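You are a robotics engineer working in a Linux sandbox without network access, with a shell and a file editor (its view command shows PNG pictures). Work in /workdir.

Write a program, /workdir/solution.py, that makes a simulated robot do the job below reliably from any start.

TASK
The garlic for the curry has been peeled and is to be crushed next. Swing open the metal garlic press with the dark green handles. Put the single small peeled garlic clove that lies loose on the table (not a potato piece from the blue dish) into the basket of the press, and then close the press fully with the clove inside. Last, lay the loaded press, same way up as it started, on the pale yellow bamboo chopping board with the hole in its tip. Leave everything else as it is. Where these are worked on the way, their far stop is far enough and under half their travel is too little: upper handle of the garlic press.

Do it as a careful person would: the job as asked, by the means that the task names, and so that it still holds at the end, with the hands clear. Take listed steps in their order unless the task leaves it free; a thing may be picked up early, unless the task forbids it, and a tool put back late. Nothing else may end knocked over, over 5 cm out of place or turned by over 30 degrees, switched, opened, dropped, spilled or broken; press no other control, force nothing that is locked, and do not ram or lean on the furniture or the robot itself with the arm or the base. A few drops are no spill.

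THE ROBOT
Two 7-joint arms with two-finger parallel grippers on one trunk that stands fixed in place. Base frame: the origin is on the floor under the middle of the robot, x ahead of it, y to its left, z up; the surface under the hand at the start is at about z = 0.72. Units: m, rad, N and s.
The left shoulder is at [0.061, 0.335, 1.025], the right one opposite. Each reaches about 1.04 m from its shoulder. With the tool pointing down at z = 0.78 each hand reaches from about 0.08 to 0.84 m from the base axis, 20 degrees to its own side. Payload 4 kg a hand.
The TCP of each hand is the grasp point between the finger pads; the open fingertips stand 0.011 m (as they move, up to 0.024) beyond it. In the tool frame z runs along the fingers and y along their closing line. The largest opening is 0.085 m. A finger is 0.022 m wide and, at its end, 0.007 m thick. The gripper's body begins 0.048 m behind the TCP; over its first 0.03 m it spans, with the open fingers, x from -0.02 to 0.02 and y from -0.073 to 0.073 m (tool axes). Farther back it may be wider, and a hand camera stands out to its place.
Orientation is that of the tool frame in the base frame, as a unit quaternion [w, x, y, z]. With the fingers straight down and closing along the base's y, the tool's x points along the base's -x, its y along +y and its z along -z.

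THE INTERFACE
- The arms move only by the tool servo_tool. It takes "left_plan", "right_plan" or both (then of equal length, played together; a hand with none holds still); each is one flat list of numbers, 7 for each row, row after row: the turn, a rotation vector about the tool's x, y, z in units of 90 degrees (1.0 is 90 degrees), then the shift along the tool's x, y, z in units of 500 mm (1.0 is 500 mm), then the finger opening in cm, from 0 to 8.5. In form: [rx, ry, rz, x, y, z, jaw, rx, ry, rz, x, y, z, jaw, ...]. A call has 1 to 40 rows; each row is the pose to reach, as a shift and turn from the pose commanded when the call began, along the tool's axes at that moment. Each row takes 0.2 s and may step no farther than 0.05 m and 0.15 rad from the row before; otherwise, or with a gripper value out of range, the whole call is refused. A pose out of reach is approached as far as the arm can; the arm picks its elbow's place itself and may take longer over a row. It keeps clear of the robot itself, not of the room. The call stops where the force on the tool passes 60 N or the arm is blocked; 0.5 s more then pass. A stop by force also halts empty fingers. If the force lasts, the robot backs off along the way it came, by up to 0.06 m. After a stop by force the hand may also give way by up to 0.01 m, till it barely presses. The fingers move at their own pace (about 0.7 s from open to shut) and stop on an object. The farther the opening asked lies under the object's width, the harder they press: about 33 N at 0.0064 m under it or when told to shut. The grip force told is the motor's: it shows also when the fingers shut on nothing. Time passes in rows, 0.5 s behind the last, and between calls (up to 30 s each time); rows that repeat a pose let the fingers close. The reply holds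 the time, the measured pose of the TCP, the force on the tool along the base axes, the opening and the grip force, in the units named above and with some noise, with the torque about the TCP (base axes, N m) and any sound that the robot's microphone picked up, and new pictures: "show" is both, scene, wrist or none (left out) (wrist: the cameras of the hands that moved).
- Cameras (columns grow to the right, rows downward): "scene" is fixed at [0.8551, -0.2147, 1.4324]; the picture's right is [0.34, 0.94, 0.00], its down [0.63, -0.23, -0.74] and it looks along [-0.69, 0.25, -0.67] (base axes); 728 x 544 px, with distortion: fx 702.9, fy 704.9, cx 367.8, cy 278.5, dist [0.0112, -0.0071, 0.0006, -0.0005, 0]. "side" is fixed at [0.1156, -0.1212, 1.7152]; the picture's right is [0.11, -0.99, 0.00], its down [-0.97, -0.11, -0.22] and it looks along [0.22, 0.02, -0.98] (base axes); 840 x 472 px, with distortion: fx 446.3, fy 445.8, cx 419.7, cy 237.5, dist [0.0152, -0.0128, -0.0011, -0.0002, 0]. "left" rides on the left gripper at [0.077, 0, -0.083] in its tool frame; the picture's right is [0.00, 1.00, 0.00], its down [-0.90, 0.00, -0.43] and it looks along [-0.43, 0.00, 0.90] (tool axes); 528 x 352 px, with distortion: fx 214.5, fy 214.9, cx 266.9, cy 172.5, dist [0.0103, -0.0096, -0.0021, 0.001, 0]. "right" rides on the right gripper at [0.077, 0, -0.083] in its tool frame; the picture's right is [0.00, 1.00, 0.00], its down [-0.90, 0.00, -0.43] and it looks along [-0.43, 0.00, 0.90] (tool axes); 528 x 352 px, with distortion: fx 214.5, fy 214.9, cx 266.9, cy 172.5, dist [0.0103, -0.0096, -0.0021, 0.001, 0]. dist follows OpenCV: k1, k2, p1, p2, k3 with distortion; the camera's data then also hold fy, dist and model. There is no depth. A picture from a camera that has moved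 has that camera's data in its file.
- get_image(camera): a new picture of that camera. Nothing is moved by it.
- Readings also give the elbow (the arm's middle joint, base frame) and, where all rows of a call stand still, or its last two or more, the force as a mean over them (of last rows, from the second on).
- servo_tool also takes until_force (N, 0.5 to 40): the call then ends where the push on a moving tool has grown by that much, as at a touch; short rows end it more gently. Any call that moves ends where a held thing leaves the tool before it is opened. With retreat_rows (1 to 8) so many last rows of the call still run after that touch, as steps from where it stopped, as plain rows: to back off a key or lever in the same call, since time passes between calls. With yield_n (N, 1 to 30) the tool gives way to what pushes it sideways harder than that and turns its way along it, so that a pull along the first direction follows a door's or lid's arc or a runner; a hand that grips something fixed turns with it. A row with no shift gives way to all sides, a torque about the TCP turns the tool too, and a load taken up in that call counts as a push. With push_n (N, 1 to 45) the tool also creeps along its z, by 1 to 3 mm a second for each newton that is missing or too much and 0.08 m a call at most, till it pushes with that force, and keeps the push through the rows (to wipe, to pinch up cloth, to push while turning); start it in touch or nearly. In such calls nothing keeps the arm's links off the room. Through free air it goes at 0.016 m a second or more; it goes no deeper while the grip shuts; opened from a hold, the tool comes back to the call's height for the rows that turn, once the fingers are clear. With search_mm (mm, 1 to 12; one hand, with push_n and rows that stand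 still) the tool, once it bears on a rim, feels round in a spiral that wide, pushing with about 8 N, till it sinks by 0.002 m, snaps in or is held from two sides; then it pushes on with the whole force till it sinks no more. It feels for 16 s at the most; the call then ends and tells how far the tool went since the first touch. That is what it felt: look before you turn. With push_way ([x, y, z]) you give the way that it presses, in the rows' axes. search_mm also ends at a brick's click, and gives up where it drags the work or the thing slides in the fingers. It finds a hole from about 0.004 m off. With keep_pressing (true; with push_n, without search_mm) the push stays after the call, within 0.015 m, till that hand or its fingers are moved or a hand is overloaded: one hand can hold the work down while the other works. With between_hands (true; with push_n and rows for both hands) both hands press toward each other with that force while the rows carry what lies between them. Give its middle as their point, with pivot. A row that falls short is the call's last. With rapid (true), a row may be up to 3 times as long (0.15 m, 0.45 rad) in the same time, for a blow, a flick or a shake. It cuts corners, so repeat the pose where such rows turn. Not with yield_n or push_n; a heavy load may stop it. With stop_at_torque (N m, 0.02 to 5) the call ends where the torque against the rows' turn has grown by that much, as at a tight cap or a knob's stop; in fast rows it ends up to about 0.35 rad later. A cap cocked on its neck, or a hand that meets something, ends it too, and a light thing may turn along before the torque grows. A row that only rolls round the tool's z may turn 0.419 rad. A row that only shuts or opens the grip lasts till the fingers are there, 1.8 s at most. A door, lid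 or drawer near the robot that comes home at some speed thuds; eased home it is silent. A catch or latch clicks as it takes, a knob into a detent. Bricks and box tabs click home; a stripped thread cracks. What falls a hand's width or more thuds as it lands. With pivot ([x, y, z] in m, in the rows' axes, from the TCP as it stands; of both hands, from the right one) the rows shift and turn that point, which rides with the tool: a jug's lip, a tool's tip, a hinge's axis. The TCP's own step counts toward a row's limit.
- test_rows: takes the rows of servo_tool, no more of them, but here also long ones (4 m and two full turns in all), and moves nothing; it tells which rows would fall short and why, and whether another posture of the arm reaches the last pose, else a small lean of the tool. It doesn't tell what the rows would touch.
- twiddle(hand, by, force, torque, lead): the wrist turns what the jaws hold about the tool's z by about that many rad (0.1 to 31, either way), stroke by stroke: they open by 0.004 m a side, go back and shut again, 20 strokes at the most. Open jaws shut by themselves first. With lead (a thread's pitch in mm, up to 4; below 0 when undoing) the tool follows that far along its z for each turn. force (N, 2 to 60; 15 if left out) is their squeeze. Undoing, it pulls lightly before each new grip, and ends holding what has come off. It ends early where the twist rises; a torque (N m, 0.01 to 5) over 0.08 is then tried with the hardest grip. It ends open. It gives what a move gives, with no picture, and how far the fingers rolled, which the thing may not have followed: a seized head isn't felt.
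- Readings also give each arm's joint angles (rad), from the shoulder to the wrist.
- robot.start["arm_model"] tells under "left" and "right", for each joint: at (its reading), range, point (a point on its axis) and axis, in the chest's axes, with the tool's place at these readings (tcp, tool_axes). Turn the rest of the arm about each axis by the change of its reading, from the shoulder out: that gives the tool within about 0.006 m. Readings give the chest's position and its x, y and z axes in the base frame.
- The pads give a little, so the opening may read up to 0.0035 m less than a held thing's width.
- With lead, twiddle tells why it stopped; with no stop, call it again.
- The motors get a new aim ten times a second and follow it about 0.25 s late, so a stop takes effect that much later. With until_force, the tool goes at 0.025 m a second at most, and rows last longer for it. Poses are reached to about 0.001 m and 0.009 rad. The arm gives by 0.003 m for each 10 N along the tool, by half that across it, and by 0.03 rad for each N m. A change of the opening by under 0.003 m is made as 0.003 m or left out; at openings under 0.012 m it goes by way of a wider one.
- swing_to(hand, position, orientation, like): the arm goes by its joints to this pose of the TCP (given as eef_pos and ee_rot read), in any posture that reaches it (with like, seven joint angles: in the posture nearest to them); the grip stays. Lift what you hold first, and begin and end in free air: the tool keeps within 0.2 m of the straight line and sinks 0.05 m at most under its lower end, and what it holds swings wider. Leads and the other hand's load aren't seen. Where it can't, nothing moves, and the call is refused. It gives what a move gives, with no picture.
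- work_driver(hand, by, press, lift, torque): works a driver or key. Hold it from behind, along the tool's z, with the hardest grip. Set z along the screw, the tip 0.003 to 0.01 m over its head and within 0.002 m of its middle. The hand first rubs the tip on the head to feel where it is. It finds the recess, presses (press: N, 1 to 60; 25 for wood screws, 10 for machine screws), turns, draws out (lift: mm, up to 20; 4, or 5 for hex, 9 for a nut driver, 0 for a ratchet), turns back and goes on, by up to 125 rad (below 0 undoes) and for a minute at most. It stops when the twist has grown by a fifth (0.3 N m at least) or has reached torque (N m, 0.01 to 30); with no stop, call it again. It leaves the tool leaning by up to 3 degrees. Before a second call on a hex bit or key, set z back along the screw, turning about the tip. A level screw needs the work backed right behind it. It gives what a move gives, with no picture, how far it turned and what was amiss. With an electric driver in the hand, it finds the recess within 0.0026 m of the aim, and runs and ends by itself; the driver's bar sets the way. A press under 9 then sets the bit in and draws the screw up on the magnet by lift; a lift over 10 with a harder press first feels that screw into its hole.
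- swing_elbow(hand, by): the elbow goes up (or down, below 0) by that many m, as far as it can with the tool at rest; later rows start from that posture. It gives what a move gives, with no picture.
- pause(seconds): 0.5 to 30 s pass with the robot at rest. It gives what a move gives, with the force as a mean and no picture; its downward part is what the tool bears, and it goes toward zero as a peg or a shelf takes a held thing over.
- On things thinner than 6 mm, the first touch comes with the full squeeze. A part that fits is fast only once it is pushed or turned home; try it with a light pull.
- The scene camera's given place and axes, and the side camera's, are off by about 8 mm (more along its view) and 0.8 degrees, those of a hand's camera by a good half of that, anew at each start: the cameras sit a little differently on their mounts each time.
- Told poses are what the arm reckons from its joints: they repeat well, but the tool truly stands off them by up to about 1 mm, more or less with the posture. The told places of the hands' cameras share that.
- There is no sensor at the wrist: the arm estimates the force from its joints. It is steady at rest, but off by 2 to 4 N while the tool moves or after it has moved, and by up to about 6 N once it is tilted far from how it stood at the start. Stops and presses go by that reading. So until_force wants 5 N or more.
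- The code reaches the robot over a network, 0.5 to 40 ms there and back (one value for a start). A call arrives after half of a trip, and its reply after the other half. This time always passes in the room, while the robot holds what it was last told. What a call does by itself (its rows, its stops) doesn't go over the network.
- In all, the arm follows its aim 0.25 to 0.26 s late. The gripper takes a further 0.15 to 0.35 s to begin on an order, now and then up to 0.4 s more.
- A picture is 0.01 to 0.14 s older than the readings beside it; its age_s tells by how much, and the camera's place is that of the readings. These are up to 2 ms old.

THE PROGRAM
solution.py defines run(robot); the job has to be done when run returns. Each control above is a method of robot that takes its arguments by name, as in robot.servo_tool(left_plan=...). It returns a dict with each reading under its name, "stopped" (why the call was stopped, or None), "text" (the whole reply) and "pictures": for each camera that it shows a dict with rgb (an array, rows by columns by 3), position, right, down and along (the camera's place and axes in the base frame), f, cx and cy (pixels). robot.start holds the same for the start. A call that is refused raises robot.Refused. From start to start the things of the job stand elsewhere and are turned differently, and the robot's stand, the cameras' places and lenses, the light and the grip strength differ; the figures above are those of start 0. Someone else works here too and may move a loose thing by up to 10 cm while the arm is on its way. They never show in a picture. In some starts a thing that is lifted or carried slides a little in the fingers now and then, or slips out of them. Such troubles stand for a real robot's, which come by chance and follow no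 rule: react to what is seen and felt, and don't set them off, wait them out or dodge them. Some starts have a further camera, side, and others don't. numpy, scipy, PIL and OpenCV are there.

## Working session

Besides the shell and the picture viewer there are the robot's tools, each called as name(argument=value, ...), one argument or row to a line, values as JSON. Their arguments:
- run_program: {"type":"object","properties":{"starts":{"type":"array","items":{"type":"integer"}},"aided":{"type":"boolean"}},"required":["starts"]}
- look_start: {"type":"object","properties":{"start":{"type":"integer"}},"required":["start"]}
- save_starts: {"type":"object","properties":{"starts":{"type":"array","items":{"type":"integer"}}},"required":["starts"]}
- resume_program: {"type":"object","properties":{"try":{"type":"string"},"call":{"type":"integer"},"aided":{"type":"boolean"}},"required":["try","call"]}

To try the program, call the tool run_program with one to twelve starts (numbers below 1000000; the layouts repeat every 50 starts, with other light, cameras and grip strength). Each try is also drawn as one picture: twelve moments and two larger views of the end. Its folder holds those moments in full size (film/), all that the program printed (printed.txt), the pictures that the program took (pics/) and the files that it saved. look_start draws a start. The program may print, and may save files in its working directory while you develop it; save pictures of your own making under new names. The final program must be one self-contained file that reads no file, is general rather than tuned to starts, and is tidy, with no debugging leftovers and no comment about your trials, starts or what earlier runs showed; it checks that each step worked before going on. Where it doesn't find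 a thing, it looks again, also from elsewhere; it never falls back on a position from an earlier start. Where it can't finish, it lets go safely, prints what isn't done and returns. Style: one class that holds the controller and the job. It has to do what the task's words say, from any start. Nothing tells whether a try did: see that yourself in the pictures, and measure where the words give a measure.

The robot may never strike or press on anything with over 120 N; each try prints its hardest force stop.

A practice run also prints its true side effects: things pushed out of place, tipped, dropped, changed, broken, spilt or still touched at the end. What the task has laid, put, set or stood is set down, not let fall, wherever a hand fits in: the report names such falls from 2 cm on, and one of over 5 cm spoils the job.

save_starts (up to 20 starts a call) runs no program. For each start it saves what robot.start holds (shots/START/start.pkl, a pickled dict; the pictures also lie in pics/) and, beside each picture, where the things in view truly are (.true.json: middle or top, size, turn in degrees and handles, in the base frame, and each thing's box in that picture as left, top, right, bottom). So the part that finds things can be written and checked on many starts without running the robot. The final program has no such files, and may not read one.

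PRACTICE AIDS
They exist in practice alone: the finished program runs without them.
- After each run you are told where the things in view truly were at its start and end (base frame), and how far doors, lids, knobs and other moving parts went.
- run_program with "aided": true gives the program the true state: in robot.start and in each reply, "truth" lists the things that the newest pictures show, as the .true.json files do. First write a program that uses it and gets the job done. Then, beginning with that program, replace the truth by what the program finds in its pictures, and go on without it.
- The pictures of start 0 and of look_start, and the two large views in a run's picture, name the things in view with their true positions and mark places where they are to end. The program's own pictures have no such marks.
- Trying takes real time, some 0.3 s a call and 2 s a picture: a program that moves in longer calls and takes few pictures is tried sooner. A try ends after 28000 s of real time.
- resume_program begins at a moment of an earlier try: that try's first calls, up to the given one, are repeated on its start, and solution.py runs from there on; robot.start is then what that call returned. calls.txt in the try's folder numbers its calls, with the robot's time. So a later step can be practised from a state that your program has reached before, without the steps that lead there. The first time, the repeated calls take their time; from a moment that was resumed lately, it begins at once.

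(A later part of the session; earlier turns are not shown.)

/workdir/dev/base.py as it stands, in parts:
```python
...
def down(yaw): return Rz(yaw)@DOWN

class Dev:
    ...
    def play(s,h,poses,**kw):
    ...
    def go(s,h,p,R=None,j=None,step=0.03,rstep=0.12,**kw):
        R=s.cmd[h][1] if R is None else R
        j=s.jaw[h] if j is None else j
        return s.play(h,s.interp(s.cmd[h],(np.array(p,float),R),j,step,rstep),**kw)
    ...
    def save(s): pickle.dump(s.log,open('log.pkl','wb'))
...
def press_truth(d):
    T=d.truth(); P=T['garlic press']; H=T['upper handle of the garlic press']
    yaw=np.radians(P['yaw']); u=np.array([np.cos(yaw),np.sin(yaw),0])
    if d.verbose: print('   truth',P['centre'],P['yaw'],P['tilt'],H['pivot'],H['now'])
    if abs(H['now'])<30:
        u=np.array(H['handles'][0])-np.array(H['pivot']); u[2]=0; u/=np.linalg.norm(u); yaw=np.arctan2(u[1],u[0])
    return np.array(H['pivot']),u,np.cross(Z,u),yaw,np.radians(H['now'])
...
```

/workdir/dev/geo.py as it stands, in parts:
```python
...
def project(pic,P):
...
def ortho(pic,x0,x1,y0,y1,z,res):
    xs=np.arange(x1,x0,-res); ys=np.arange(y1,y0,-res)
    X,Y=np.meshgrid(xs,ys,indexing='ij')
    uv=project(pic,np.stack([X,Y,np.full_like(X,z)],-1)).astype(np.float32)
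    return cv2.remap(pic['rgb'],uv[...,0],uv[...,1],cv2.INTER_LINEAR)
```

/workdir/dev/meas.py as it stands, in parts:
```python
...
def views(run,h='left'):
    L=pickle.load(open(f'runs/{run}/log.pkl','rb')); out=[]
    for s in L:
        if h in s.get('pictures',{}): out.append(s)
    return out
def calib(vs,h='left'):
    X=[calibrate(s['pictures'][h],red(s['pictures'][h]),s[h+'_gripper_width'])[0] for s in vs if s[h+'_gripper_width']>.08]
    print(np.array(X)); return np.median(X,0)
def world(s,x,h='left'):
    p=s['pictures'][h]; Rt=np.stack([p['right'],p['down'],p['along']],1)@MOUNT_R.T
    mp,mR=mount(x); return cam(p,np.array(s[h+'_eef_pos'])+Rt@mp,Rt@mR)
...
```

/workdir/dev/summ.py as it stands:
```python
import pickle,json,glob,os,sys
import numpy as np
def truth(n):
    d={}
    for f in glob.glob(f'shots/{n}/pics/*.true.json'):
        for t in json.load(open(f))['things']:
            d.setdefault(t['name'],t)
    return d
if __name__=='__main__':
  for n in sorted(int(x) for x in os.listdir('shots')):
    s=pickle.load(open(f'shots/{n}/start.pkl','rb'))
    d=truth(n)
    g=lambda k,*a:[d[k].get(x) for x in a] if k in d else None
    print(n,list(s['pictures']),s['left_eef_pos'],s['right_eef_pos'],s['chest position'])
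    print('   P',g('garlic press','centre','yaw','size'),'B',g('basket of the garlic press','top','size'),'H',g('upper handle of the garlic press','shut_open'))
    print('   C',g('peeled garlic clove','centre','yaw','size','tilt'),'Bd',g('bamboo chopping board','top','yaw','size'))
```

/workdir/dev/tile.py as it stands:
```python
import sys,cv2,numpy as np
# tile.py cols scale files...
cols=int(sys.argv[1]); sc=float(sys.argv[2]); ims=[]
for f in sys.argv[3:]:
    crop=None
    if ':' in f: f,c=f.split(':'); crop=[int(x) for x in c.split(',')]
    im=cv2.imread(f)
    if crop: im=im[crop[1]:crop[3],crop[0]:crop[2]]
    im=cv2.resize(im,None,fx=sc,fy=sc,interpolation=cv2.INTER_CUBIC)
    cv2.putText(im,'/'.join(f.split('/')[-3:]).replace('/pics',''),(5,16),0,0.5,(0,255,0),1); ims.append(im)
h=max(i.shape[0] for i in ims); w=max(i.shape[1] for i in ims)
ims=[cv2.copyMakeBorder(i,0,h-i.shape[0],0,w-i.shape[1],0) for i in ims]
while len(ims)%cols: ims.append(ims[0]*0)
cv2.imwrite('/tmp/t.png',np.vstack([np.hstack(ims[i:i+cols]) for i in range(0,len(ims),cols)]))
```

run_program(
  starts=[0],
  aided=true,
)

```text
start 0: the program ran to its end; ended at 11 s after 123 calls; force stops 0; side effects: none; picture: runs/019_start0/film.png
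truly, at the start (base frame, m): upper handle of the garlic press middle [0.349, -0.057, 0.752], turned to -0.0 degrees (shut 0.0, open 125.0); peeled garlic clove middle [0.233, -0.169, 0.725], turned -69.0 degrees; basket of the garlic press top [0.414, -0.077, 0.726], turned 163.0 degrees; garlic press middle [0.359, -0.06, 0.738], turned 163.0 degrees; bamboo chopping board top [0.478, 0.189, 0.73], turned 90.0 degrees; rice cooker COOK key middle [0.584, -0.489, 0.86], slid to -0.0 (shut 0.0, open 0.002); rice cooker lid middle [0.425, -0.56, 0.901], turned to -0.0 degrees (shut 0.0, open 92.0); rice cooker OFF key middle [0.584, -0.514, 0.86], slid to -0.0 (shut 0.0, open 0.002); onion skin middle [0.53, 0.013, 0.751], turned 86.0 degrees; piece of carrot middle [0.399, -0.304, 0.737], turned -25.0 degrees; piece of carrot middle [0.403, -0.341, 0.738], turned 112.0 degrees; carrot peeling middle [0.54, 0.052, 0.746], turned 94.0 degrees; piece of potato middle [0.533, -0.295, 0.735], turned -87.0 degrees; carrot peeling middle [0.547, 0.061, 0.743], turned 91.0 degrees; blue dish middle [0.545, -0.325, 0.743], turned 90.0 degrees; piece of potato middle [0.516, -0.337, 0.734], turned -41.0 degrees
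truly, at the end (base frame, m): upper handle of the garlic press middle [0.349, -0.057, 0.752], turned to -0.0 degrees (shut 0.0, open 125.0); peeled garlic clove middle [0.233, -0.169, 0.725], turned -69.0 degrees; basket of the garlic press top [0.414, -0.077, 0.726], turned 163.0 degrees; garlic press middle [0.359, -0.06, 0.738], turned 163.0 degrees; bamboo chopping board top [0.478, 0.189, 0.73], turned 90.0 degrees; onion skin middle [0.53, 0.013, 0.751], turned 86.0 degrees; block of curry roux middle [0.362, -0.171, 0.733], turned 90.0 degrees; block of curry roux middle [0.329, -0.171, 0.733], turned 90.0 degrees; rice cooker lid middle [0.425, -0.56, 0.901], turned to -0.0 degrees (shut 0.0, open 92.0); carrot peeling middle [0.54, 0.052, 0.746], turned 94.0 degrees; onion end middle [0.529, -0.04, 0.726], turned 110.0 degrees; onion skin middle [0.546, 0.032, 0.744], turned 90.0 degrees; roux tray middle [0.345, -0.19, 0.73], turned 90.0 degrees; carrot peeling middle [0.547, 0.061, 0.743], turned 91.0 degrees; peeled onion middle [0.31, 0.206, 0.749], turned 130.0 degrees; block of curry roux middle [0.362, -0.209, 0.733], turned 90.0 degrees
truly, parts that move: upper handle of the garlic press turns from 0 (shut) to 125 (open) degrees: -0 at the start, -0 to -0 on the way, -0 at the end; rice cooker COOK key slides from 0 (shut) to 2 (open) mm: -0 at the start, -0 to -0 on the way, -0 at the end; rice cooker lid turns from 0 (shut) to 92 (open) degrees: -0 at the start, -0 to -0 on the way, -0 at the end; rice cooker OFF key slides from 0 (shut) to 2 (open) mm: -0 at the start, -0 to -0 on the way, -0 at the end
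row 2, 3, 8, 9, 10, 11, 12, 16 (row 2: joint 6.(1.); shor', '280:.: row 2, 3, 8, 9, 10, 11, 12, 13, 16 (row 2: joint 6.(1.); ']
0.27 0.04 ['230:ok', '240:ok', '250:ok', '260:ok', '270:.: row 8 (row 8: joint 4.(1.); short by 0.036 m and 0.227 ra', '280:.: row 7, 8, 9, 10, 11, 12, 13 (row 7: joint 4.(1.); short b']
0.33 -0.07 ['230:.: row 2, 3, 4, 16 (row 2:.; short by 0.021 m and 0.244 rad;', '240:.: row 2 (row 2:.; short by 0.01 m and 0.122 rad;.)', '250:ok', '260:.: row 2, 3 (row 2: joint 6.(1.); short by 0.011 m and 0.122', '270:.: row 2, 3, 16 (row 2: joint 6.(1.); short by 0.018 m and 0', '280:.: row 2, 3, 4, 8, 9, 10, 11, 12, 16 (row 2: joint 6.(1.); s']
0.33 0.04 ['230:ok', '240:ok', '250:ok', '260:ok', '270:ok', '280:.: row 8, 9, 10, 11, 12 (row 8: joint 4.(1.); short by 0.027']
0.4 -0.07 ['230:ok', '240:ok', '250:.: row 2 (row 2: joint 6.(1.); short by 0.007 m and 0.07 rad', '260:.: row 2, 3, 16 (row 2: joint 6.(1.); short by 0.018 m and 0', '270:.: row 2, 3, 4, 16 (row 2: joint 6.(1.); short by 0.026 m an', '280:.: row 2, 3, 4, 16 (row 2: joint 6.(1.); short by 0.031 m an']
0.4 0.04 ['230:ok', '240:ok', '250:ok', '260:ok', '270:ok', '280:.: row 2 (row 2: joint 6.(1.); short by 0.005 m and 0.052 ra']
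0.47 -0.07 ['230:.: row 10 (row 10: joint 6.(1.); short by 0.036 m and 0.0 ra', '240:ok', '250:.: row 2, 3, 16 (row 2: joint 4, 6.(1.); short by 0.017 m an', '260:.: row 2, 3, 4, 16 (row 2: joint 4.(1.); short by 0.029 m an', '270:.: row 2, 3, 4, 16 (row 2: joint 4.(1.); short by 0.037 m an', '280:.: row 2, 3, 4, 5, 16 (row 2: joint 4.(1.); short by 0.043 m']
0.47 0.04 ['230:.: row 9, 10, 11 (row 9: joint 6.(1.); short by 0.007 m and ', '240:ok', '250:ok', '260:ok', '270:.: row 2 (row 2: joint 6.(1.); short by 0.006 m and 0.07 rad', '280:.: row 2, 3, 16 (row 2: joint 6.(1.); short by 0.016 m and 0']
0.52 -0.05 ['230:.: row 9, 10, 11, 12 (row 9: joint 6.(1.); short by 0.035 m ', '240:ok', '250:.: row 2, 3, 16 (row 2: joint 4.(1.); short by 0.019 m and 0', '260:.: row 2, 3, 4, 16 (row 2: joint 4.(1.); short by 0.033 m an', '270:.: row 2, 3, 4, 5, 16 (row 2: joint 4.(1.); short by 0.042 m', '280:.: row 2, 3, 4, 5, 15, 16 (row 2: joint 4.(1.); short by 0.0']
0.52 0.04 ['230:.: row 9, 10, 11, 12 (row 9: joint 6.(1.); short by 0.039 m ', '240:.: row 10 (row 10: joint 6.(1.); short by 0.033 m and 0.0 ra', '250:ok', '260:ok', '270:.: row 2, 3, 16 (row 2: joint 6.(1.); short by 0.016 m and 0', '280:.: row 2, 3, 4, 16 (row 2: joint 6.(1.); short by 0.026 m an']
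```

```bash
cd /workdir; head -2 runs/019_start0/printed.txt | cut -c1-700; python3 - <<'E'
import re,ast
for l in open('runs/019_start0/printed.txt'):
    m=re.match(r"([\d.]+) (-?[\d.]+) (\[.*)",l)
    if m: print(m[1],m[2],' '.join('%-16s'%(x[:4]+('ok' if x[4:]=='ok' else re.search(r'row (\d+):',x)[1]+' '+(re.search(r'joint [\d, ]+',x) or ['self'])[0][-4:])) for x in ast.literal_eval(m[3])))
    else: print(l[:150].strip())
E
cat > /tmp/a.py <<'E'
import sys; sys.path.insert(0,'dev')
from summ import *
from collections import Counter
C=Counter()
for n in range(40):
    T=truth(n); b=np.array(T['bamboo chopping board']['top']); c=np.array(T['peeled garlic clove']['centre']); p=np.array(T['garlic press']['centre'])
    C[tuple(b[:2])]+=1
    print(n,np.round(c[:2]-b[:2]+[.478,.189],2),np.round(p[:2]-b[:2]+[.478,.189],2),round(np.hypot(c[0]-.061,c[1]-.335),2),end=' | ')
print(C)
E
python3 /tmp/a.py
```

```text
[1.15, 0.487, 0.436, 1.768, -0.248, 0.941, -1.833] [0.1469, 0.15, 1.3951]
{'stopped': None, 'text': 'left hand would fall short: row 2, 3, 4, 16 (row 2: the arm would meet the other arm; short by 0.025 m and 0.279 rad; no clear posture reaches the last pose from here; it does with the tool turned by [-0.105, -0.122, -0.209] rad about the base axes)', 'left hand would fall short': 'row 2, 3, 4, 16 (row 2: the arm would meet the other arm; short by 0.025 m and 0.279 rad; no clear posture reaches the last pose from here; it does with the tool turned by [-0.105, -0.122, -0.209] rad about the base axes)', 'pictures': {}}
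[1.15, 0.487, 0.436, 1.768, -0.248, 0.941, -1.833] [0.1469, 0.15, 1.3951]
{'stopped': None, 'text': 'left hand would fall short: row 2, 3, 4, 16 (row 2: the arm would meet the other arm; short by 0.025 m and 0.279 rad; no cl
0.27 -0.06 230:2 self       240:2 self       250:2 self       260:2 nt 6       270:2 nt 6       280:2 nt 6      
0.27 0.04 230:ok           240:ok           250:ok           260:ok           270:8 nt 4       280:7 nt 4      
0.33 -0.07 230:2 self       240:2 self       250:ok           260:2 nt 6       270:2 nt 6       280:2 nt 6      
0.33 0.04 230:ok           240:ok           250:ok           260:ok           270:ok           280:8 nt 4      
0.4 -0.07 230:ok           240:ok           250:2 nt 6       260:2 nt 6       270:2 nt 6       280:2 nt 6      
0.4 0.04 230:ok           240:ok           250:ok           260:ok           270:ok           280:2 nt 6      
0.47 -0.07 230:10 nt 6      240:ok           250:2 4, 6       260:2 nt 4       270:2 nt 4       280:2 nt 4      
0.47 0.04 230:9 nt 6       240:ok           250:ok           260:ok           270:2 nt 6       280:2 nt 6      
0.52 -0.05 230:9 nt 6       240:ok           250:2 nt 4       260:2 nt 4       270:2 self       280:2 nt 4      
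0.52 0.04 230:9 nt 6       240:10 nt 6      250:ok           260:ok           270:2 nt 6       280:2 nt 6      
[0.904, 0.466, 0.082, 1.759, -0.047, 0.916, -2.023] [0.1819, 0.1841, 1.3998] None 11.0
0.27 -0.06 230:2 self       240:2 self       250:2 self       260:2 nt 6       270:2 nt 6       280:2 nt 6      
0.27 0.04 230:ok           240:ok           250:ok           260:ok           270:8 nt 4       280:7 nt 4      
0.33 -0.07 230:2 self       240:2 self       250:ok           260:2 nt 6       270:2 nt 6       280:2 nt 6      
0.33 0.04 230:ok           240:ok           250:ok           260:ok           270:ok           280:8 nt 4      
0.4 -0.07 230:ok           240:ok           250:2 nt 6       260:2 nt 6       270:2 nt 6       280:2 nt 6      
0.4 0.04 230:ok           240:ok           250:ok           260:ok           270:ok           280:2 nt 6      
0.47 -0.07 230:10 nt 6      240:ok           250:2 4, 6       260:2 nt 4       270:2 nt 4       280:2 nt 4      
0.47 0.04 230:9 nt 6       240:ok           250:ok           260:ok           270:2 nt 6       280:2 nt 6      
0.52 -0.05 230:9 nt 6       240:ok           250:2 nt 4       260:2 nt 4       270:2 nt 4       280:2 nt 4      
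0.52 0.04 230:9 nt 6       240:10 nt 6      250:ok           260:ok           270:2 nt 6       280:2 nt 6      
0 [ 0.23 -0.17] [ 0.36 -0.06] 0.53 | 1 [0.27 0.02] [ 0.38 -0.07] 0.37 | 2 [ 0.28 -0.13] [0.26 0.  ] 0.58 | 3 [ 0.26 -0.11] [ 0.37 -0.01] 0.5 | 4 [ 0.26 -0.09] [ 0.35 -0.02] 0.49 | 5 [ 0.25 -0.09] [ 0.38 -0.03] 0.44 | 6 [0.28 0.12] [ 0.36 -0.04] 0.34 | 7 [0.42 0.02] [ 0.31 -0.04] 0.52 | 8 [0.25 0.01] [ 0.31 -0.08] 0.34 | 9 [ 0.28 -0.09] [ 0.33 -0.03] 0.58 | 10 [0.3  0.07] [ 0.38 -0.08] 0.4 | 11 [ 0.47 -0.1 ] [0.27 0.01] 0.67 | 12 [0.24 0.08] [ 0.34 -0.04] 0.35 | 13 [ 0.25 -0.14] [ 0.3  -0.04] 0.51 | 14 [ 0.36 -0.04] [ 0.25 -0.  ] 0.52 | 15 [ 0.34 -0.08] [ 0.41 -0.1 ] 0.53 | 16 [0.31 0.12] [ 0.32 -0.03] 0.3 | 17 [0.44 0.03] [ 0.33 -0.03] 0.5 | 18 [0.29 0.11] [ 0.33 -0.04] 0.36 | 19 [0.27 0.05] [ 0.3  -0.06] 0.39 | 20 [ 0.37 -0.06] [ 0.41 -0.1 ] 0.53 | 21 [ 0.26 -0.17] [ 0.33 -0.08] 0.56 | 22 [0.28 0.06] [ 0.29 -0.02] 0.35 | 23 [0.29 0.29] [ 0.39 -0.08] 0.28 | 24 [0.29 0.09] [ 0.3  -0.07] 0.34 | 25 [0.29 0.11] [ 0.38 -0.04] 0.39 | 26 [0.35 0.04] [ 0.36 -0.07] 0.45 | 27 [ 0.43 -0.02] [ 0.38 -0.1 ] 0.58 | 28 [0.28 0.11] [ 0.33 -0.03] 0.42 | 29 [ 0.3 -0.1] [ 0.31 -0.05] 0.57 | 30 [0.26 0.08] [ 0.38 -0.05] 0.36 | 31 [0.31 0.09] [ 0.32 -0.05] 0.42 | 32 [ 0.33 -0.07] [0.32 0.03] 0.52 | 33 [0.43 0.02] [ 0.28 -0.05] 0.56 | 34 [ 0.39 -0.04] [ 0.25 -0.06] 0.53 | 35 [0.25 0.02] [ 0.3  -0.07] 0.46 | 36 [ 0.29 -0.11] [ 0.39 -0.01] 0.53 | 37 [0.27 0.11] [ 0.32 -0.05] 0.35 | 38 [0.25 0.12] [ 0.29 -0.03] 0.33 | 39 [0.26 0.1 ] [ 0.35 -0.06] 0.37 | Counter({(np.float64(0.528), np.float64(0.189)): 11, (np.float64(0.529), np.float64(0.189)): 6, (np.float64(0.478), np.float64(0.189)): 3, (np.float64(0.529), np.float64(0.239)): 3, (np.float64(0.528), np.float64(0.139)): 3, (np.float64(0.579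), np.float64(0.239)): 2, (np.float64(0.479), np.float64(0.239)): 2, (np.float64(0.578), np.float64(0.139)): 2, (np.float64(0.579), np.float64(0.189)): 2, (np.float64(0.578), np.float64(0.189)): 2, (np.float64(0.528), np.float64(0.239)): 1, (np.float64(0.478), np.float64(0.139)): 1, (np.float64(0.529), np.float64(0.139)): 1, (np.float64(0.579), np.float64(0.139)): 1})
```

```bash
cd /workdir; cat > dev/e13.py <<'E'
def turn(d,h,p,y0,y1,j=None,step=0.035,rstep=0.14,**kw):
    p0=d.cmd[h][0]; p=np.array(p,float); j=d.jaw[h] if j is None else j
    n=max(1,int(np.ceil(max(np.linalg.norm(p-p0)/step,abs(y1-y0)/rstep))))
    P=[(p0+(p-p0)*k/n,down(y0+(y1-y0)*k/n),j) for k in range(1,n+1)]
    d.play(h,P+P[-1:],**kw); return y1
def run(robot):
    d=Dev(robot); h='left'; d.verbose=False; d.log.append(robot.start)
    d.go('right',[0.33,-0.52,1.12])
    for p in ((.45,-.08,1.0),(.33,.16,1.0),(.32,-.06,1.0)): turn(d,h,p,0,0,show='wrist')
    piv,u,v,yaw,th=press_truth(d)
    y0=min([a for a in yaw+np.pi*np.arange(-2,3) if -.2<a<4.7],key=lambda a:abs(a-2))
    x=down(y0)[:,0]
    y=turn(d,h,piv+u*.11-x*.02+Z*.13,0,y0,show='wrist')
    piv,u,v,yaw,th=press_truth(d)
    y=turn(d,h,piv+u*.102+Z*.065,y,y0,j=4.2,show='wrist')
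    C=d.truth().get('peeled garlic clove')
    if C:
        c=np.array(C['centre']); cy=np.radians(C['yaw'])
        yc=min([a for a in cy+np.pi*np.arange(-2,3) if -.2<a<4.7],key=lambda a:abs(a-y))
        y=turn(d,h,c+Z*.16,y,yc,j=8.5,show='wrist')
        y=turn(d,h,c+Z*.075,y,yc,j=3.4,show='wrist')
    d.save()
E
cat dev/base.py dev/e13.py > solution.py
```

```text
(no output)
```

run_program(
  starts=[2,15,23,36,11,8],
  aided=true,
)

```text
start 2: the program ran to its end; ended at 18 s after 8 calls; force stops 0; side effects: none; picture: runs/020_start2/film.png
truly, at the start (base frame, m): upper handle of the garlic press middle [0.304, -0.06, 0.752], turned to -0.0 degrees (shut 0.0, open 125.0); peeled garlic clove middle [0.327, -0.182, 0.725], turned 66.0 degrees; basket of the garlic press top [0.312, 0.008, 0.726], turned -96.0 degrees; garlic press middle [0.306, -0.05, 0.738], turned -96.0 degrees; bamboo chopping board top [0.528, 0.139, 0.73], turned 90.0 degrees; small black dish middle [0.52, -0.235, 0.73], turned 90.0 degrees; block of curry roux middle [0.412, -0.221, 0.733], turned 90.0 degrees; block of curry roux middle [0.412, -0.259, 0.733], turned 90.0 degrees; block of curry roux middle [0.379, -0.221, 0.733], turned 90.0 degrees; roux tray middle [0.395, -0.24, 0.73], turned 90.0 degrees; block of curry roux middle [0.379, -0.259, 0.733], turned 90.0 degrees; piece of carrot middle [0.449, -0.354, 0.737], turned -25.0 degrees; dial middle [0.69, -0.235, 0.768], turned to 0.0 degrees (shut 0.0, open 355.0); piece of carrot middle [0.413, -0.345, 0.738], turned 109.0 degrees; bamboo chopping board middle [0.519, 0.149, 0.725], turned 116.0 degrees; piece of potato middle [0.583, -0.345, 0.735], turned -87.0 degrees
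truly, at the end (base frame, m): upper handle of the garlic press middle [0.304, -0.06, 0.752], turned to -0.0 degrees (shut 0.0, open 125.0); peeled garlic clove middle [0.327, -0.182, 0.725], turned 66.0 degrees; basket of the garlic press top [0.312, 0.008, 0.726], turned -96.0 degrees; garlic press middle [0.306, -0.05, 0.738], turned -96.0 degrees; bamboo chopping board top [0.528, 0.139, 0.73], turned 90.0 degrees; block of curry roux middle [0.379, -0.221, 0.733], turned 90.0 degrees; block of curry roux middle [0.379, -0.259, 0.733], turned 90.0 degrees; block of curry roux middle [0.412, -0.221, 0.733], turned 90.0 degrees; roux tray middle [0.395, -0.24, 0.73], turned 90.0 degrees; block of curry roux middle [0.412, -0.259, 0.733], turned 90.0 degrees; piece of carrot middle [0.413, -0.345, 0.738], turned 109.0 degrees; small black dish middle [0.52, -0.235, 0.73], turned 90.0 degrees; piece of carrot middle [0.393, -0.378, 0.736], turned 90.0 degrees; piece of carrot middle [0.449, -0.354, 0.737], turned -25.0 degrees; white dish middle [0.425, -0.375, 0.74], turned 90.0 degrees; piece of carrot middle [0.418, -0.406, 0.737], turned 53.0 degrees
truly, parts that move: upper handle of the garlic press turns from 0 (shut) to 125 (open) degrees: -0 at the start, -0 to -0 on the way, -0 at the end; dial turns from 0 (shut) to 355 (open) degrees: 0 at the start, 0 to 0 on the way, 0 at the end; rice cooker lid turns from 0 (shut) to 92 (open) degrees: -0 at the start, -0 to -0 on the way, -0 at the end; rice cooker COOK key slides from 0 (shut) to 2 (open) mm: -0 at the start, -0 to -0 on the way, -0 at the end; rice cooker OFF key slides from 0 (shut) to 2 (open) mm: -0 at the start, -0 to -0 on the way, -0 at the end

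start 15: the program ran to its end; ended at 19 s after 8 calls; force stops 0; side effects: none; picture: runs/020_start15/film.png
truly, at the start (base frame, m): upper handle of the garlic press middle [0.46, -0.108, 0.752], turned to -0.0 degrees (shut 0.0, open 125.0); peeled garlic clove middle [0.386, -0.08, 0.725], turned 41.0 degrees; basket of the garlic press top [0.46, -0.04, 0.726], turned -90.0 degrees; garlic press middle [0.46, -0.098, 0.738], turned -90.0 degrees; bamboo chopping board top [0.528, 0.189, 0.73], turned 90.0 degrees; small black dish middle [0.52, -0.185, 0.73], turned 90.0 degrees; piece of carrot middle [0.449, -0.304, 0.737], turned -25.0 degrees; block of curry roux middle [0.412, -0.209, 0.733], turned 90.0 degrees; piece of carrot middle [0.413, -0.295, 0.738], turned 109.0 degrees; block of curry roux middle [0.412, -0.171, 0.733], turned 90.0 degrees; piece of potato middle [0.583, -0.295, 0.735], turned -87.0 degrees; piece of carrot middle [0.453, -0.341, 0.738], turned 112.0 degrees; peeled onion middle [0.36, 0.206, 0.749], turned 130.0 degrees; white dish middle [0.425, -0.325, 0.74], turned 90.0 degrees; block of curry roux middle [0.379, -0.209, 0.733], turned 90.0 degrees; roux tray middle [0.395, -0.19, 0.73], turned 90.0 degrees
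truly, at the end (base frame, m): upper handle of the garlic press middle [0.46, -0.108, 0.752], turned to -0.0 degrees (shut 0.0, open 125.0); peeled garlic clove middle [0.386, -0.08, 0.725], turned 41.0 degrees; basket of the garlic press top [0.46, -0.04, 0.726], turned -90.0 degrees; garlic press middle [0.46, -0.098, 0.738], turned -90.0 degrees; bamboo chopping board top [0.528, 0.189, 0.73], turned 90.0 degrees; block of curry roux middle [0.379, -0.171, 0.733], turned 90.0 degrees; block of curry roux middle [0.412, -0.171, 0.733], turned 90.0 degrees; roux tray middle [0.395, -0.19, 0.73], turned 90.0 degrees; block of curry roux middle [0.379, -0.209, 0.733], turned 90.0 degrees; block of curry roux middle [0.412, -0.209, 0.733], turned 90.0 degrees; small black dish middle [0.52, -0.185, 0.73], turned 90.0 degrees; onion end middle [0.579, -0.04, 0.726], turned 110.0 degrees; onion skin middle [0.58, 0.013, 0.751], turned 86.0 degrees; piece of carrot middle [0.413, -0.295, 0.738], turned 109.0 degrees; piece of carrot middle [0.449, -0.304, 0.737], turned -25.0 degrees; onion skin middle [0.596, 0.032, 0.744], turned 90.0 degrees
truly, parts that move: upper handle of the garlic press turns from 0 (shut) to 125 (open) degrees: -0 at the start, -0 to -0 on the way, -0 at the end; rice cooker lid turns from 0 (shut) to 92 (open) degrees: -0 at the start, -0 to -0 on the way, -0 at the end; rice cooker OFF key slides from 0 (shut) to 2 (open) mm: -0 at the start, -0 to -0 on the way, -0 at the end; rice cooker COOK key slides from 0 (shut) to 2 (open) mm: -0 at the start, -0 to -0 on the way, -0 at the end; rice cooker WARM key slides from 0 (shut) to 2 (open) mm: -0 at the start, -0 to -0 on the way, -0 at the end

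start 23: the program ran to its end; ended at 23 s after 8 calls; force stops 0; side effects: none; picture: runs/020_start23/film.png
truly, at the start (base frame, m): upper handle of the garlic press middle [0.454, -0.083, 0.752], turned to -0.0 degrees (shut 0.0, open 125.0); peeled garlic clove middle [0.337, 0.292, 0.725], turned 5.0 degrees; basket of the garlic press top [0.388, -0.066, 0.726], turned -14.0 degrees; garlic press middle [0.444, -0.08, 0.738], turned -14.0 degrees; bamboo chopping board top [0.528, 0.189, 0.73], turned 90.0 degrees; peeled onion middle [0.36, 0.206, 0.749], turned 130.0 degrees; block of curry roux middle [0.412, -0.171, 0.733], turned 90.0 degrees; block of curry roux middle [0.379, -0.171, 0.733], turned 90.0 degrees; block of curry roux middle [0.412, -0.209, 0.733], turned 90.0 degrees; block of curry roux middle [0.379, -0.209, 0.733], turned 90.0 degrees; bamboo chopping board middle [0.518, 0.199, 0.725], turned 116.0 degrees; roux tray middle [0.395, -0.19, 0.73], turned 90.0 degrees; small black dish middle [0.52, -0.185, 0.73], turned 90.0 degrees; piece of carrot middle [0.413, -0.295, 0.738], turned 109.0 degrees; piece of carrot middle [0.449, -0.304, 0.737], turned -25.0 degrees; white dish middle [0.425, -0.325, 0.74], turned 90.0 degrees
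truly, at the end (base frame, m): upper handle of the garlic press middle [0.454, -0.083, 0.752], turned to -0.0 degrees (shut 0.0, open 125.0); peeled garlic clove middle [0.337, 0.292, 0.725], turned 5.0 degrees; basket of the garlic press top [0.388, -0.066, 0.726], turned -14.0 degrees; garlic press middle [0.444, -0.08, 0.738], turned -14.0 degrees; bamboo chopping board top [0.528, 0.189, 0.73], turned 90.0 degrees; peeled onion middle [0.36, 0.206, 0.749], turned 130.0 degrees; bamboo chopping board middle [0.518, 0.199, 0.725], turned 116.0 degrees; rice cooker lid middle [0.475, -0.56, 0.901], turned to -0.0 degrees (shut 0.0, open 92.0); carrot peeling middle [0.597, 0.061, 0.743], turned 91.0 degrees; carrot peeling middle [0.59, 0.052, 0.746], turned 94.0 degrees; onion skin middle [0.596, 0.032, 0.744], turned 90.0 degrees; onion skin middle [0.58, 0.013, 0.751], turned 86.0 degrees; rice cooker middle [0.501, -0.56, 0.796], turned 90.0 degrees; onion skin middle [0.645, 0.047, 0.737], turned 90.0 degrees; rice cooker OFF key middle [0.634, -0.514, 0.86], slid to -0.0 (shut 0.0, open 0.002); rice cooker COOK key middle [0.634, -0.489, 0.86], slid to -0.0 (shut 0.0, open 0.002)
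truly, parts that move: upper handle of the garlic press turns from 0 (shut) to 125 (open) degrees: -0 at the start, -0 to -0 on the way, -0 at the end; rice cooker lid turns from 0 (shut) to 92 (open) degrees: -0 at the start, -0 to -0 on the way, -0 at the end; rice cooker OFF key slides from 0 (shut) to 2 (open) mm: -0 at the start, -0 to -0 on the way, -0 at the end; rice cooker COOK key slides from 0 (shut) to 2 (open) mm: -0 at the start, -0 to -0 on the way, -0 at the end

start 36: the program ran to its end; ended at 22 s after 8 calls; force stops 0; side effects: none; picture: runs/020_start36/film.png
truly, at the start (base frame, m): upper handle of the garlic press middle [0.448, -0.007, 0.752], turned to -0.0 degrees (shut 0.0, open 125.0); peeled garlic clove middle [0.343, -0.113, 0.725], turned 15.0 degrees; basket of the garlic press top [0.382, -0.024, 0.726], turned 15.0 degrees; garlic press middle [0.438, -0.009, 0.738], turned 15.0 degrees; bamboo chopping board top [0.529, 0.189, 0.73], turned 90.0 degrees; bamboo chopping board middle [0.519, 0.199, 0.725], turned 116.0 degrees; peeled onion middle [0.36, 0.206, 0.749], turned 130.0 degrees; carrot peeling middle [0.597, 0.061, 0.743], turned 91.0 degrees; carrot peeling middle [0.59, 0.052, 0.746], turned 94.0 degrees; onion skin middle [0.58, 0.012, 0.751], turned 86.0 degrees; onion skin middle [0.596, 0.032, 0.744], turned 90.0 degrees; outer onion layer middle [0.627, 0.043, 0.751], turned 90.0 degrees; onion skin middle [0.645, 0.046, 0.737], turned 90.0 degrees; block of curry roux middle [0.411, -0.171, 0.733], turned 90.0 degrees; block of curry roux middle [0.378, -0.171, 0.733], turned 90.0 degrees; block of curry roux middle [0.411, -0.209, 0.733], turned 90.0 degrees
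truly, at the end (base frame, m): upper handle of the garlic press middle [0.448, -0.007, 0.752], turned to -0.0 degrees (shut 0.0, open 125.0); peeled garlic clove middle [0.343, -0.113, 0.725], turned 15.0 degrees; basket of the garlic press top [0.382, -0.024, 0.726], turned 15.0 degrees; garlic press middle [0.438, -0.009, 0.738], turned 15.0 degrees; bamboo chopping board top [0.529, 0.189, 0.73], turned 90.0 degrees; block of curry roux middle [0.378, -0.171, 0.733], turned 90.0 degrees; block of curry roux middle [0.411, -0.171, 0.733], turned 90.0 degrees; roux tray middle [0.395, -0.19, 0.73], turned 90.0 degrees; block of curry roux middle [0.378, -0.209, 0.733], turned 90.0 degrees; block of curry roux middle [0.411, -0.209, 0.733], turned 90.0 degrees; small black dish middle [0.52, -0.185, 0.73], turned 90.0 degrees; piece of carrot middle [0.413, -0.296, 0.738], turned 109.0 degrees; piece of carrot middle [0.449, -0.304, 0.737], turned -25.0 degrees; piece of carrot middle [0.393, -0.328, 0.736], turned 90.0 degrees; white dish middle [0.425, -0.325, 0.74], turned 90.0 degrees; onion end middle [0.579, -0.04, 0.726], turned 110.0 degrees
truly, parts that move: upper handle of the garlic press turns from 0 (shut) to 125 (open) degrees: -0 at the start, -0 to -0 on the way, -0 at the end; rice cooker lid turns from 0 (shut) to 92 (open) degrees: -0 at the start, -0 to -0 on the way, -0 at the end; rice cooker OFF key slides from 0 (shut) to 2 (open) mm: -0 at the start, -0 to -0 on the way, -0 at the end; rice cooker COOK key slides from 0 (shut) to 2 (open) mm: -0 at the start, -0 to -0 on the way, -0 at the end; rice cooker WARM key slides from 0 (shut) to 2 (open) mm: -0 at the start, -0 to -0 on the way, -0 at the end

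start 11: the program ran to its end; ended at 20 s after 8 calls; force stops 0; side effects: none; picture: runs/020_start11/film.png
truly, at the start (base frame, m): upper handle of the garlic press middle [0.37, 0.024, 0.752], turned to -0.0 degrees (shut 0.0, open 125.0); peeled garlic clove middle [0.574, -0.101, 0.725], turned -8.0 degrees; basket of the garlic press top [0.361, -0.044, 0.726], turned 82.0 degrees; garlic press middle [0.369, 0.013, 0.738], turned 82.0 degrees; bamboo chopping board top [0.579, 0.189, 0.73], turned 90.0 degrees; peeled onion middle [0.41, 0.206, 0.749], turned 130.0 degrees; block of curry roux middle [0.428, -0.171, 0.733], turned 90.0 degrees; block of curry roux middle [0.461, -0.171, 0.733], turned 90.0 degrees; block of curry roux middle [0.428, -0.209, 0.733], turned 90.0 degrees; block of curry roux middle [0.461, -0.209, 0.733], turned 90.0 degrees; roux tray middle [0.445, -0.19, 0.73], turned 90.0 degrees; piece of carrot middle [0.463, -0.296, 0.738], turned 109.0 degrees; small black dish middle [0.57, -0.185, 0.73], turned 90.0 degrees; piece of carrot middle [0.499, -0.304, 0.737], turned -25.0 degrees; piece of carrot middle [0.443, -0.328, 0.736], turned 90.0 degrees; white dish middle [0.475, -0.325, 0.74], turned 90.0 degrees
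truly, at the end (base frame, m): upper handle of the garlic press middle [0.37, 0.024, 0.752], turned to -0.0 degrees (shut 0.0, open 125.0); peeled garlic clove middle [0.574, -0.101, 0.725], turned -8.0 degrees; basket of the garlic press top [0.361, -0.044, 0.726], turned 82.0 degrees; garlic press middle [0.369, 0.013, 0.738], turned 82.0 degrees; bamboo chopping board top [0.579, 0.189, 0.73], turned 90.0 degrees; small black dish middle [0.57, -0.185, 0.73], turned 90.0 degrees; onion end middle [0.629, -0.04, 0.726], turned 110.0 degrees; onion skin middle [0.63, 0.012, 0.751], turned 86.0 degrees; onion end middle [0.681, -0.051, 0.732], turned -70.0 degrees; block of curry roux middle [0.461, -0.171, 0.733], turned 90.0 degrees; folded paper box middle [0.664, 0.0, 0.74], turned 79.0 degrees; onion skin middle [0.646, 0.032, 0.744], turned 90.0 degrees; outer onion layer middle [0.677, 0.043, 0.751], turned 90.0 degrees; block of curry roux middle [0.461, -0.209, 0.733], turned 90.0 degrees; roux tray middle [0.445, -0.19, 0.73], turned 90.0 degrees; block of curry roux middle [0.428, -0.171, 0.733], turned 90.0 degrees
truly, parts that move: upper handle of the garlic press turns from 0 (shut) to 125 (open) degrees: -0 at the start, -0 to -0 on the way, -0 at the end; rice cooker lid turns from 0 (shut) to 92 (open) degrees: -0 at the start, -0 to -0 on the way, -0 at the end; rice cooker OFF key slides from 0 (shut) to 2 (open) mm: -0 at the start, -0 to -0 on the way, -0 at the end; rice cooker COOK key slides from 0 (shut) to 2 (open) mm: -0 at the start, -0 to -0 on the way, -0 at the end; dial turns from 0 (shut) to 355 (open) degrees: 0 at the start, 0 to 0 on the way, 0 at the end

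start 8: the program ran to its end; ended at 20 s after 8 calls; force stops 0; side effects: none; picture: runs/020_start8/film.png
truly, at the start (base frame, m): upper handle of the garlic press middle [0.302, -0.025, 0.752], turned to -0.0 degrees (shut 0.0, open 125.0); peeled garlic clove middle [0.249, 0.055, 0.725], turned -78.0 degrees; basket of the garlic press top [0.367, -0.047, 0.726], turned 162.0 degrees; garlic press middle [0.312, -0.029, 0.738], turned 162.0 degrees; bamboo chopping board top [0.479, 0.239, 0.73], turned 90.0 degrees; rice cooker COOK key middle [0.584, -0.439, 0.86], slid to -0.0 (shut 0.0, open 0.002); piece of potato middle [0.533, -0.245, 0.735], turned -87.0 degrees; dial middle [0.64, -0.135, 0.768], turned to 0.0 degrees (shut 0.0, open 355.0); blue dish middle [0.545, -0.275, 0.743], turned 90.0 degrees; bamboo chopping board middle [0.469, 0.249, 0.725], turned 116.0 degrees; piece of potato middle [0.516, -0.288, 0.734], turned -41.0 degrees; piece of potato middle [0.575, -0.261, 0.737], turned 41.0 degrees; rice cooker OFF key middle [0.584, -0.464, 0.86], slid to -0.0 (shut 0.0, open 0.002); small black dish middle [0.47, -0.135, 0.73], turned 90.0 degrees; piece of carrot middle [0.399, -0.254, 0.737], turned -25.0 degrees; piece of potato middle [0.558, -0.307, 0.736], turned -125.0 degrees
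truly, at the end (base frame, m): upper handle of the garlic press middle [0.302, -0.025, 0.752], turned to -0.0 degrees (shut 0.0, open 125.0); peeled garlic clove middle [0.249, 0.055, 0.725], turned -78.0 degrees; basket of the garlic press top [0.367, -0.047, 0.726], turned 162.0 degrees; garlic press middle [0.312, -0.029, 0.738], turned 162.0 degrees; bamboo chopping board top [0.479, 0.239, 0.73], turned 90.0 degrees; peeled onion middle [0.31, 0.256, 0.749], turned 130.0 degrees; carrot crumb middle [0.473, 0.211, 0.731], turned 90.0 degrees; rice cooker lid middle [0.425, -0.51, 0.901], turned to -0.0 degrees (shut 0.0, open 92.0); bamboo chopping board middle [0.469, 0.249, 0.725], turned 116.0 degrees; carrot peeling middle [0.54, 0.102, 0.746], turned 94.0 degrees; onion skin middle [0.53, 0.062, 0.751], turned 86.0 degrees; carrot peeling middle [0.547, 0.111, 0.743], turned 91.0 degrees; onion skin middle [0.546, 0.082, 0.744], turned 90.0 degrees; block of curry roux middle [0.328, -0.121, 0.733], turned 90.0 degrees; block of curry roux middle [0.361, -0.121, 0.733], turned 90.0 degrees; onion end middle [0.529, 0.01, 0.726], turned 110.0 degrees
truly, parts that move: upper handle of the garlic press turns from 0 (shut) to 125 (open) degrees: -0 at the start, -0 to -0 on the way, -0 at the end; rice cooker COOK key slides from 0 (shut) to 2 (open) mm: -0 at the start, -0 to -0 on the way, -0 at the end; dial turns from 0 (shut) to 355 (open) degrees: 0 at the start, 0 to 0 on the way, 0 at the end; rice cooker OFF key slides from 0 (shut) to 2 (open) mm: -0 at the start, -0 to -0 on the way, -0 at the end; rice cooker lid turns from 0 (shut) to 92 (open) degrees: -0 at the start, -0 to -0 on the way, -0 at the end; rice cooker WARM key slides from 0 (shut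) to 2 (open) mm: -0 at the start, -0 to -0 on the way, -0 at the end; rice cooker MENU key slides from 0 (shut) to 2 (open) mm: -0 at the start, -0 to -0 on the way, -0 at the end
```

```bash
cd /workdir; cat > /tmp/a.py <<'E'
import sys; sys.path.insert(0,'dev')
from meas import *; from geo import ortho
rows=[]
for n in (2,15,8):
    vs=views(f'020_start{n}'); x=calib(vs[:4])
    O=[ortho(world(s,x),.12,.72,-.36,.40,.722,.0025) for s in vs[:4]]
    rows.append(np.hstack(O))
cv2.imwrite('/tmp/t.png',np.vstack(rows)[...,::-1])
E
python3 /tmp/a.py
```

```text
[[ 0.3  -2.82  3.77  0.01  0.22  0.21]
 [ 0.17 -2.8   3.99  0.02  0.19  0.06]
 [ 0.33 -2.83  3.93 -0.01  0.13  0.15]
 [ 0.28 -2.82  3.88  0.05  0.08  0.08]]
[[-1.36 -0.39  4.25 -0.05  0.03  0.1 ]
 [-1.43 -0.34  4.21 -0.02  0.04  0.02]
 [-1.43 -0.27  4.16 -0.08  0.05  0.04]
 [-1.47 -0.25  3.96 -0.04 -0.01 -0.1 ]]
[[ 1.72  3.72 -0.48 -0.08 -0.   -0.07]
 [ 1.65  3.74 -0.48 -0.05  0.04 -0.01]
 [ 1.62  3.79 -0.7  -0.11 -0.01 -0.24]
 [ 1.63  3.73 -0.44  0.03  0.04 -0.12]]
```

View /tmp/t.png

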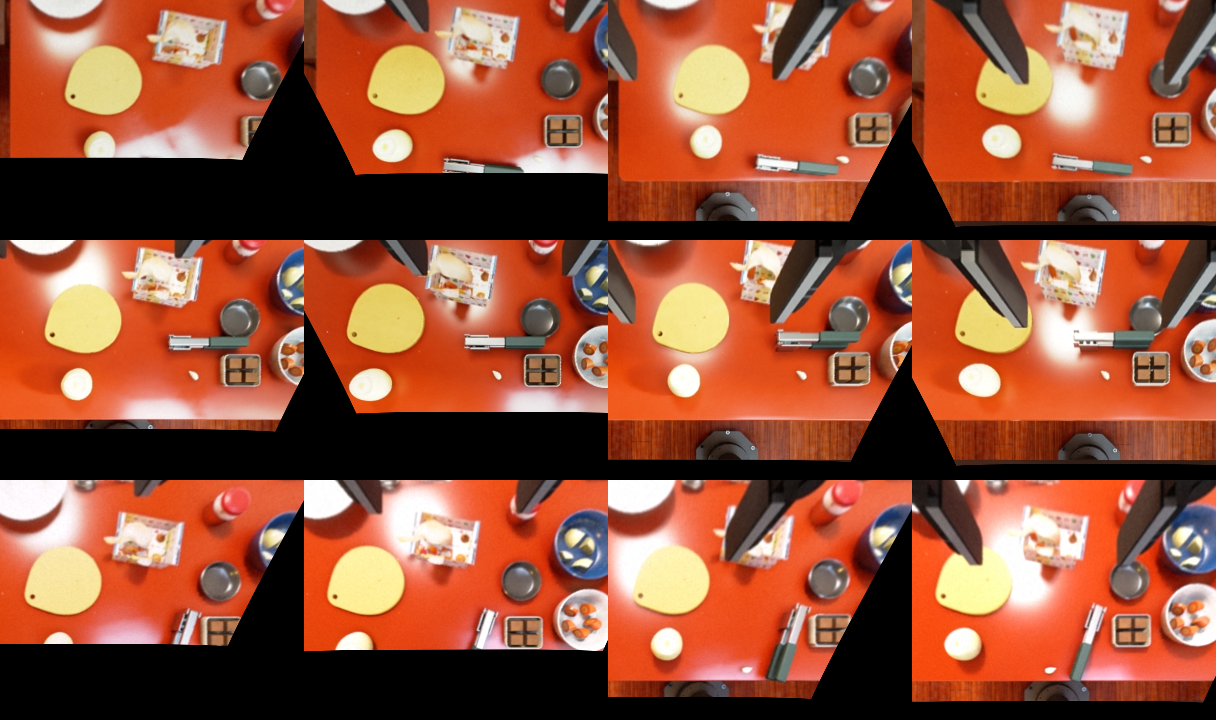

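```bash
cd /workdir; F=""; for n in 2 23 11; do F="$F $(ls runs/020_start$n/pics/*_left.png | tail -4)"; done; python3 dev/tile.py 4 0.66 $F; cat > /tmp/a.py <<'E'
import sys; sys.path.insert(0,'dev')
from meas import *; from summ import truth
for n in range(40):
    s=pickle.load(open(f'shots/{n}/start.pkl','rb')); T=truth(n); out=[]
    for h in ('left',):
        c=s['pictures'][h]; I=cv2.blur(c['rgb'],(3,3))
        def at(p):
            uv=project(c,np.array(p)[None])[0]
            return I[int(uv[1]+.5),int(uv[0]+.5)] if 3<uv[0]<524 and 3<uv[1]<348 else None
        b=np.array(T['bamboo chopping board']['top'])
        print(n,'H',at(T['upper handle of the garlic press']['handles'][0]),'B',at(b),'dish',at(b+[-.008,-.374,-.005]),'tab',at(b+[-.05,-.13,-.01]),'clove',at(T['peeled garlic clove']['centre']))
E
python3 /tmp/a.py | sed 's/  */ /g'
```

```text
0 H [ 89 102 92] B [255 254 202] dish [135 135 133] tab [242 106 63] clove None
1 H [118 142 134] B [243 235 174] dish [113 108 101] tab [222 88 42] clove [239 238 236]
2 H None B [227 216 142] dish [112 105 97] tab [209 70 20] clove None
3 H [153 175 175] B [255 251 218] dish [148 141 139] tab [239 99 52] clove [252 249 241]
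4 H [ 94 113 100] B [227 219 183] dish [109 100 91] tab [206 81 37] clove None
5 H [104 122 122] B [255 255 228] dish [147 143 148] tab [248 103 54] clove [233 175 167]
6 H [41 36 31] B [228 201 103] dish [107 103 100] tab [201 65 26] clove [216 202 195]
7 H [130 145 137] B [237 225 143] dish [139 139 140] tab [221 85 42] clove [242 198 178]
8 H None B [251 232 165] dish [115 103 97] tab [229 78 36] clove None
9 H [138 154 146] B [255 255 217] dish [136 126 121] tab [246 103 51] clove [228 210 198]
10 H [115 135 122] B [255 255 146] dish [109 98 90] tab [245 79 28] clove [255 254 252]
11 H [135 148 141] B [246 237 185] dish [145 136 132] tab [227 87 42] clove [253 214 196]
12 H [133 154 142] B [227 217 197] dish [98 96 93] tab [212 102 61] clove [219 216 212]
13 H None B [233 221 159] dish [112 103 94] tab [212 85 51] clove [188 125 108]
14 H [111 130 128] B [246 231 145] dish [114 108 111] tab [220 79 41] clove [248 247 236]
15 H [100 123 114] B [244 230 145] dish [108 101 92] tab [219 75 29] clove [250 225 206]
16 H None B [248 233 151] dish [142 131 123] tab [231 80 33] clove [253 246 238]
17 H None B [254 247 180] dish [100 94 94] tab [215 84 60] clove [208 185 155]
18 H [124 139 120] B [252 236 208] dish [103 94 87] tab [234 101 55] clove [248 241 228]
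19 H None B [238 219 118] dish [102 102 97] tab [217 73 28] clove None
20 H [ 99 118 113] B [224 196 90] dish [103 96 93] tab [196 87 72] clove [213 205 189]
21 H [ 99 106 93] B [252 235 173] dish [124 111 101] tab [235 98 58] clove [212 175 168]
22 H None B [255 239 160] dish [155 128 112] tab [254 96 54] clove [255 254 236]
23 H [121 126 113] B [255 251 182] dish [160 145 140] tab [253 99 61] clove [255 252 241]
24 H [163 182 170] B [240 232 164] dish [131 126 121] tab [229 92 43] clove [254 255 249]
25 H [63 69 57] B [241 234 178] dish [125 119 110] tab [224 87 34] clove [241 243 234]
26 H [ 97 122 125] B [207 197 130] dish [118 122 133] tab [192 85 70] clove [215 216 217]
27 H [133 149 138] B [248 238 209] dish [141 132 127] tab [234 110 69] clove [233 164 137]
28 H [130 148 146] B [223 210 186] dish [129 119 119] tab [210 91 58] clove [213 142 122]
29 H None B [255 252 211] dish [142 131 125] tab [247 108 80] clove None
30 H [105 124 120] B [222 218 153] dish [124 124 124] tab [201 79 41] clove [215 220 219]
31 H [185 177 163] B [255 255 253] dish [178 171 169] tab [255 115 50] clove [255 255 254]
32 H None B [255 253 192] dish [145 126 105] tab [247 86 28] clove [207 83 42]
33 H [137 151 142] B [250 230 192] dish [132 115 105] tab [234 98 54] clove [255 244 233]
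34 H [155 117 105] B [248 241 220] dish [143 128 119] tab [232 113 76] clove [217 131 107]
35 H [106 124 117] B [216 208 161] dish [104 98 95] tab [197 75 35] clove [216 216 215]
36 H [111 126 106] B [254 241 181] dish [130 115 100] tab [231 77 21] clove [254 251 235]
37 H None B [224 209 141] dish [131 128 130] tab [208 81 48] clove None
38 H [149 163 146] B [254 253 235] dish [158 139 124] tab [254 116 66] clove [251 226 215]
39 H [136 149 139] B [253 243 213] dish [140 125 118] tab [245 108 68] clove [255 254 252]
```

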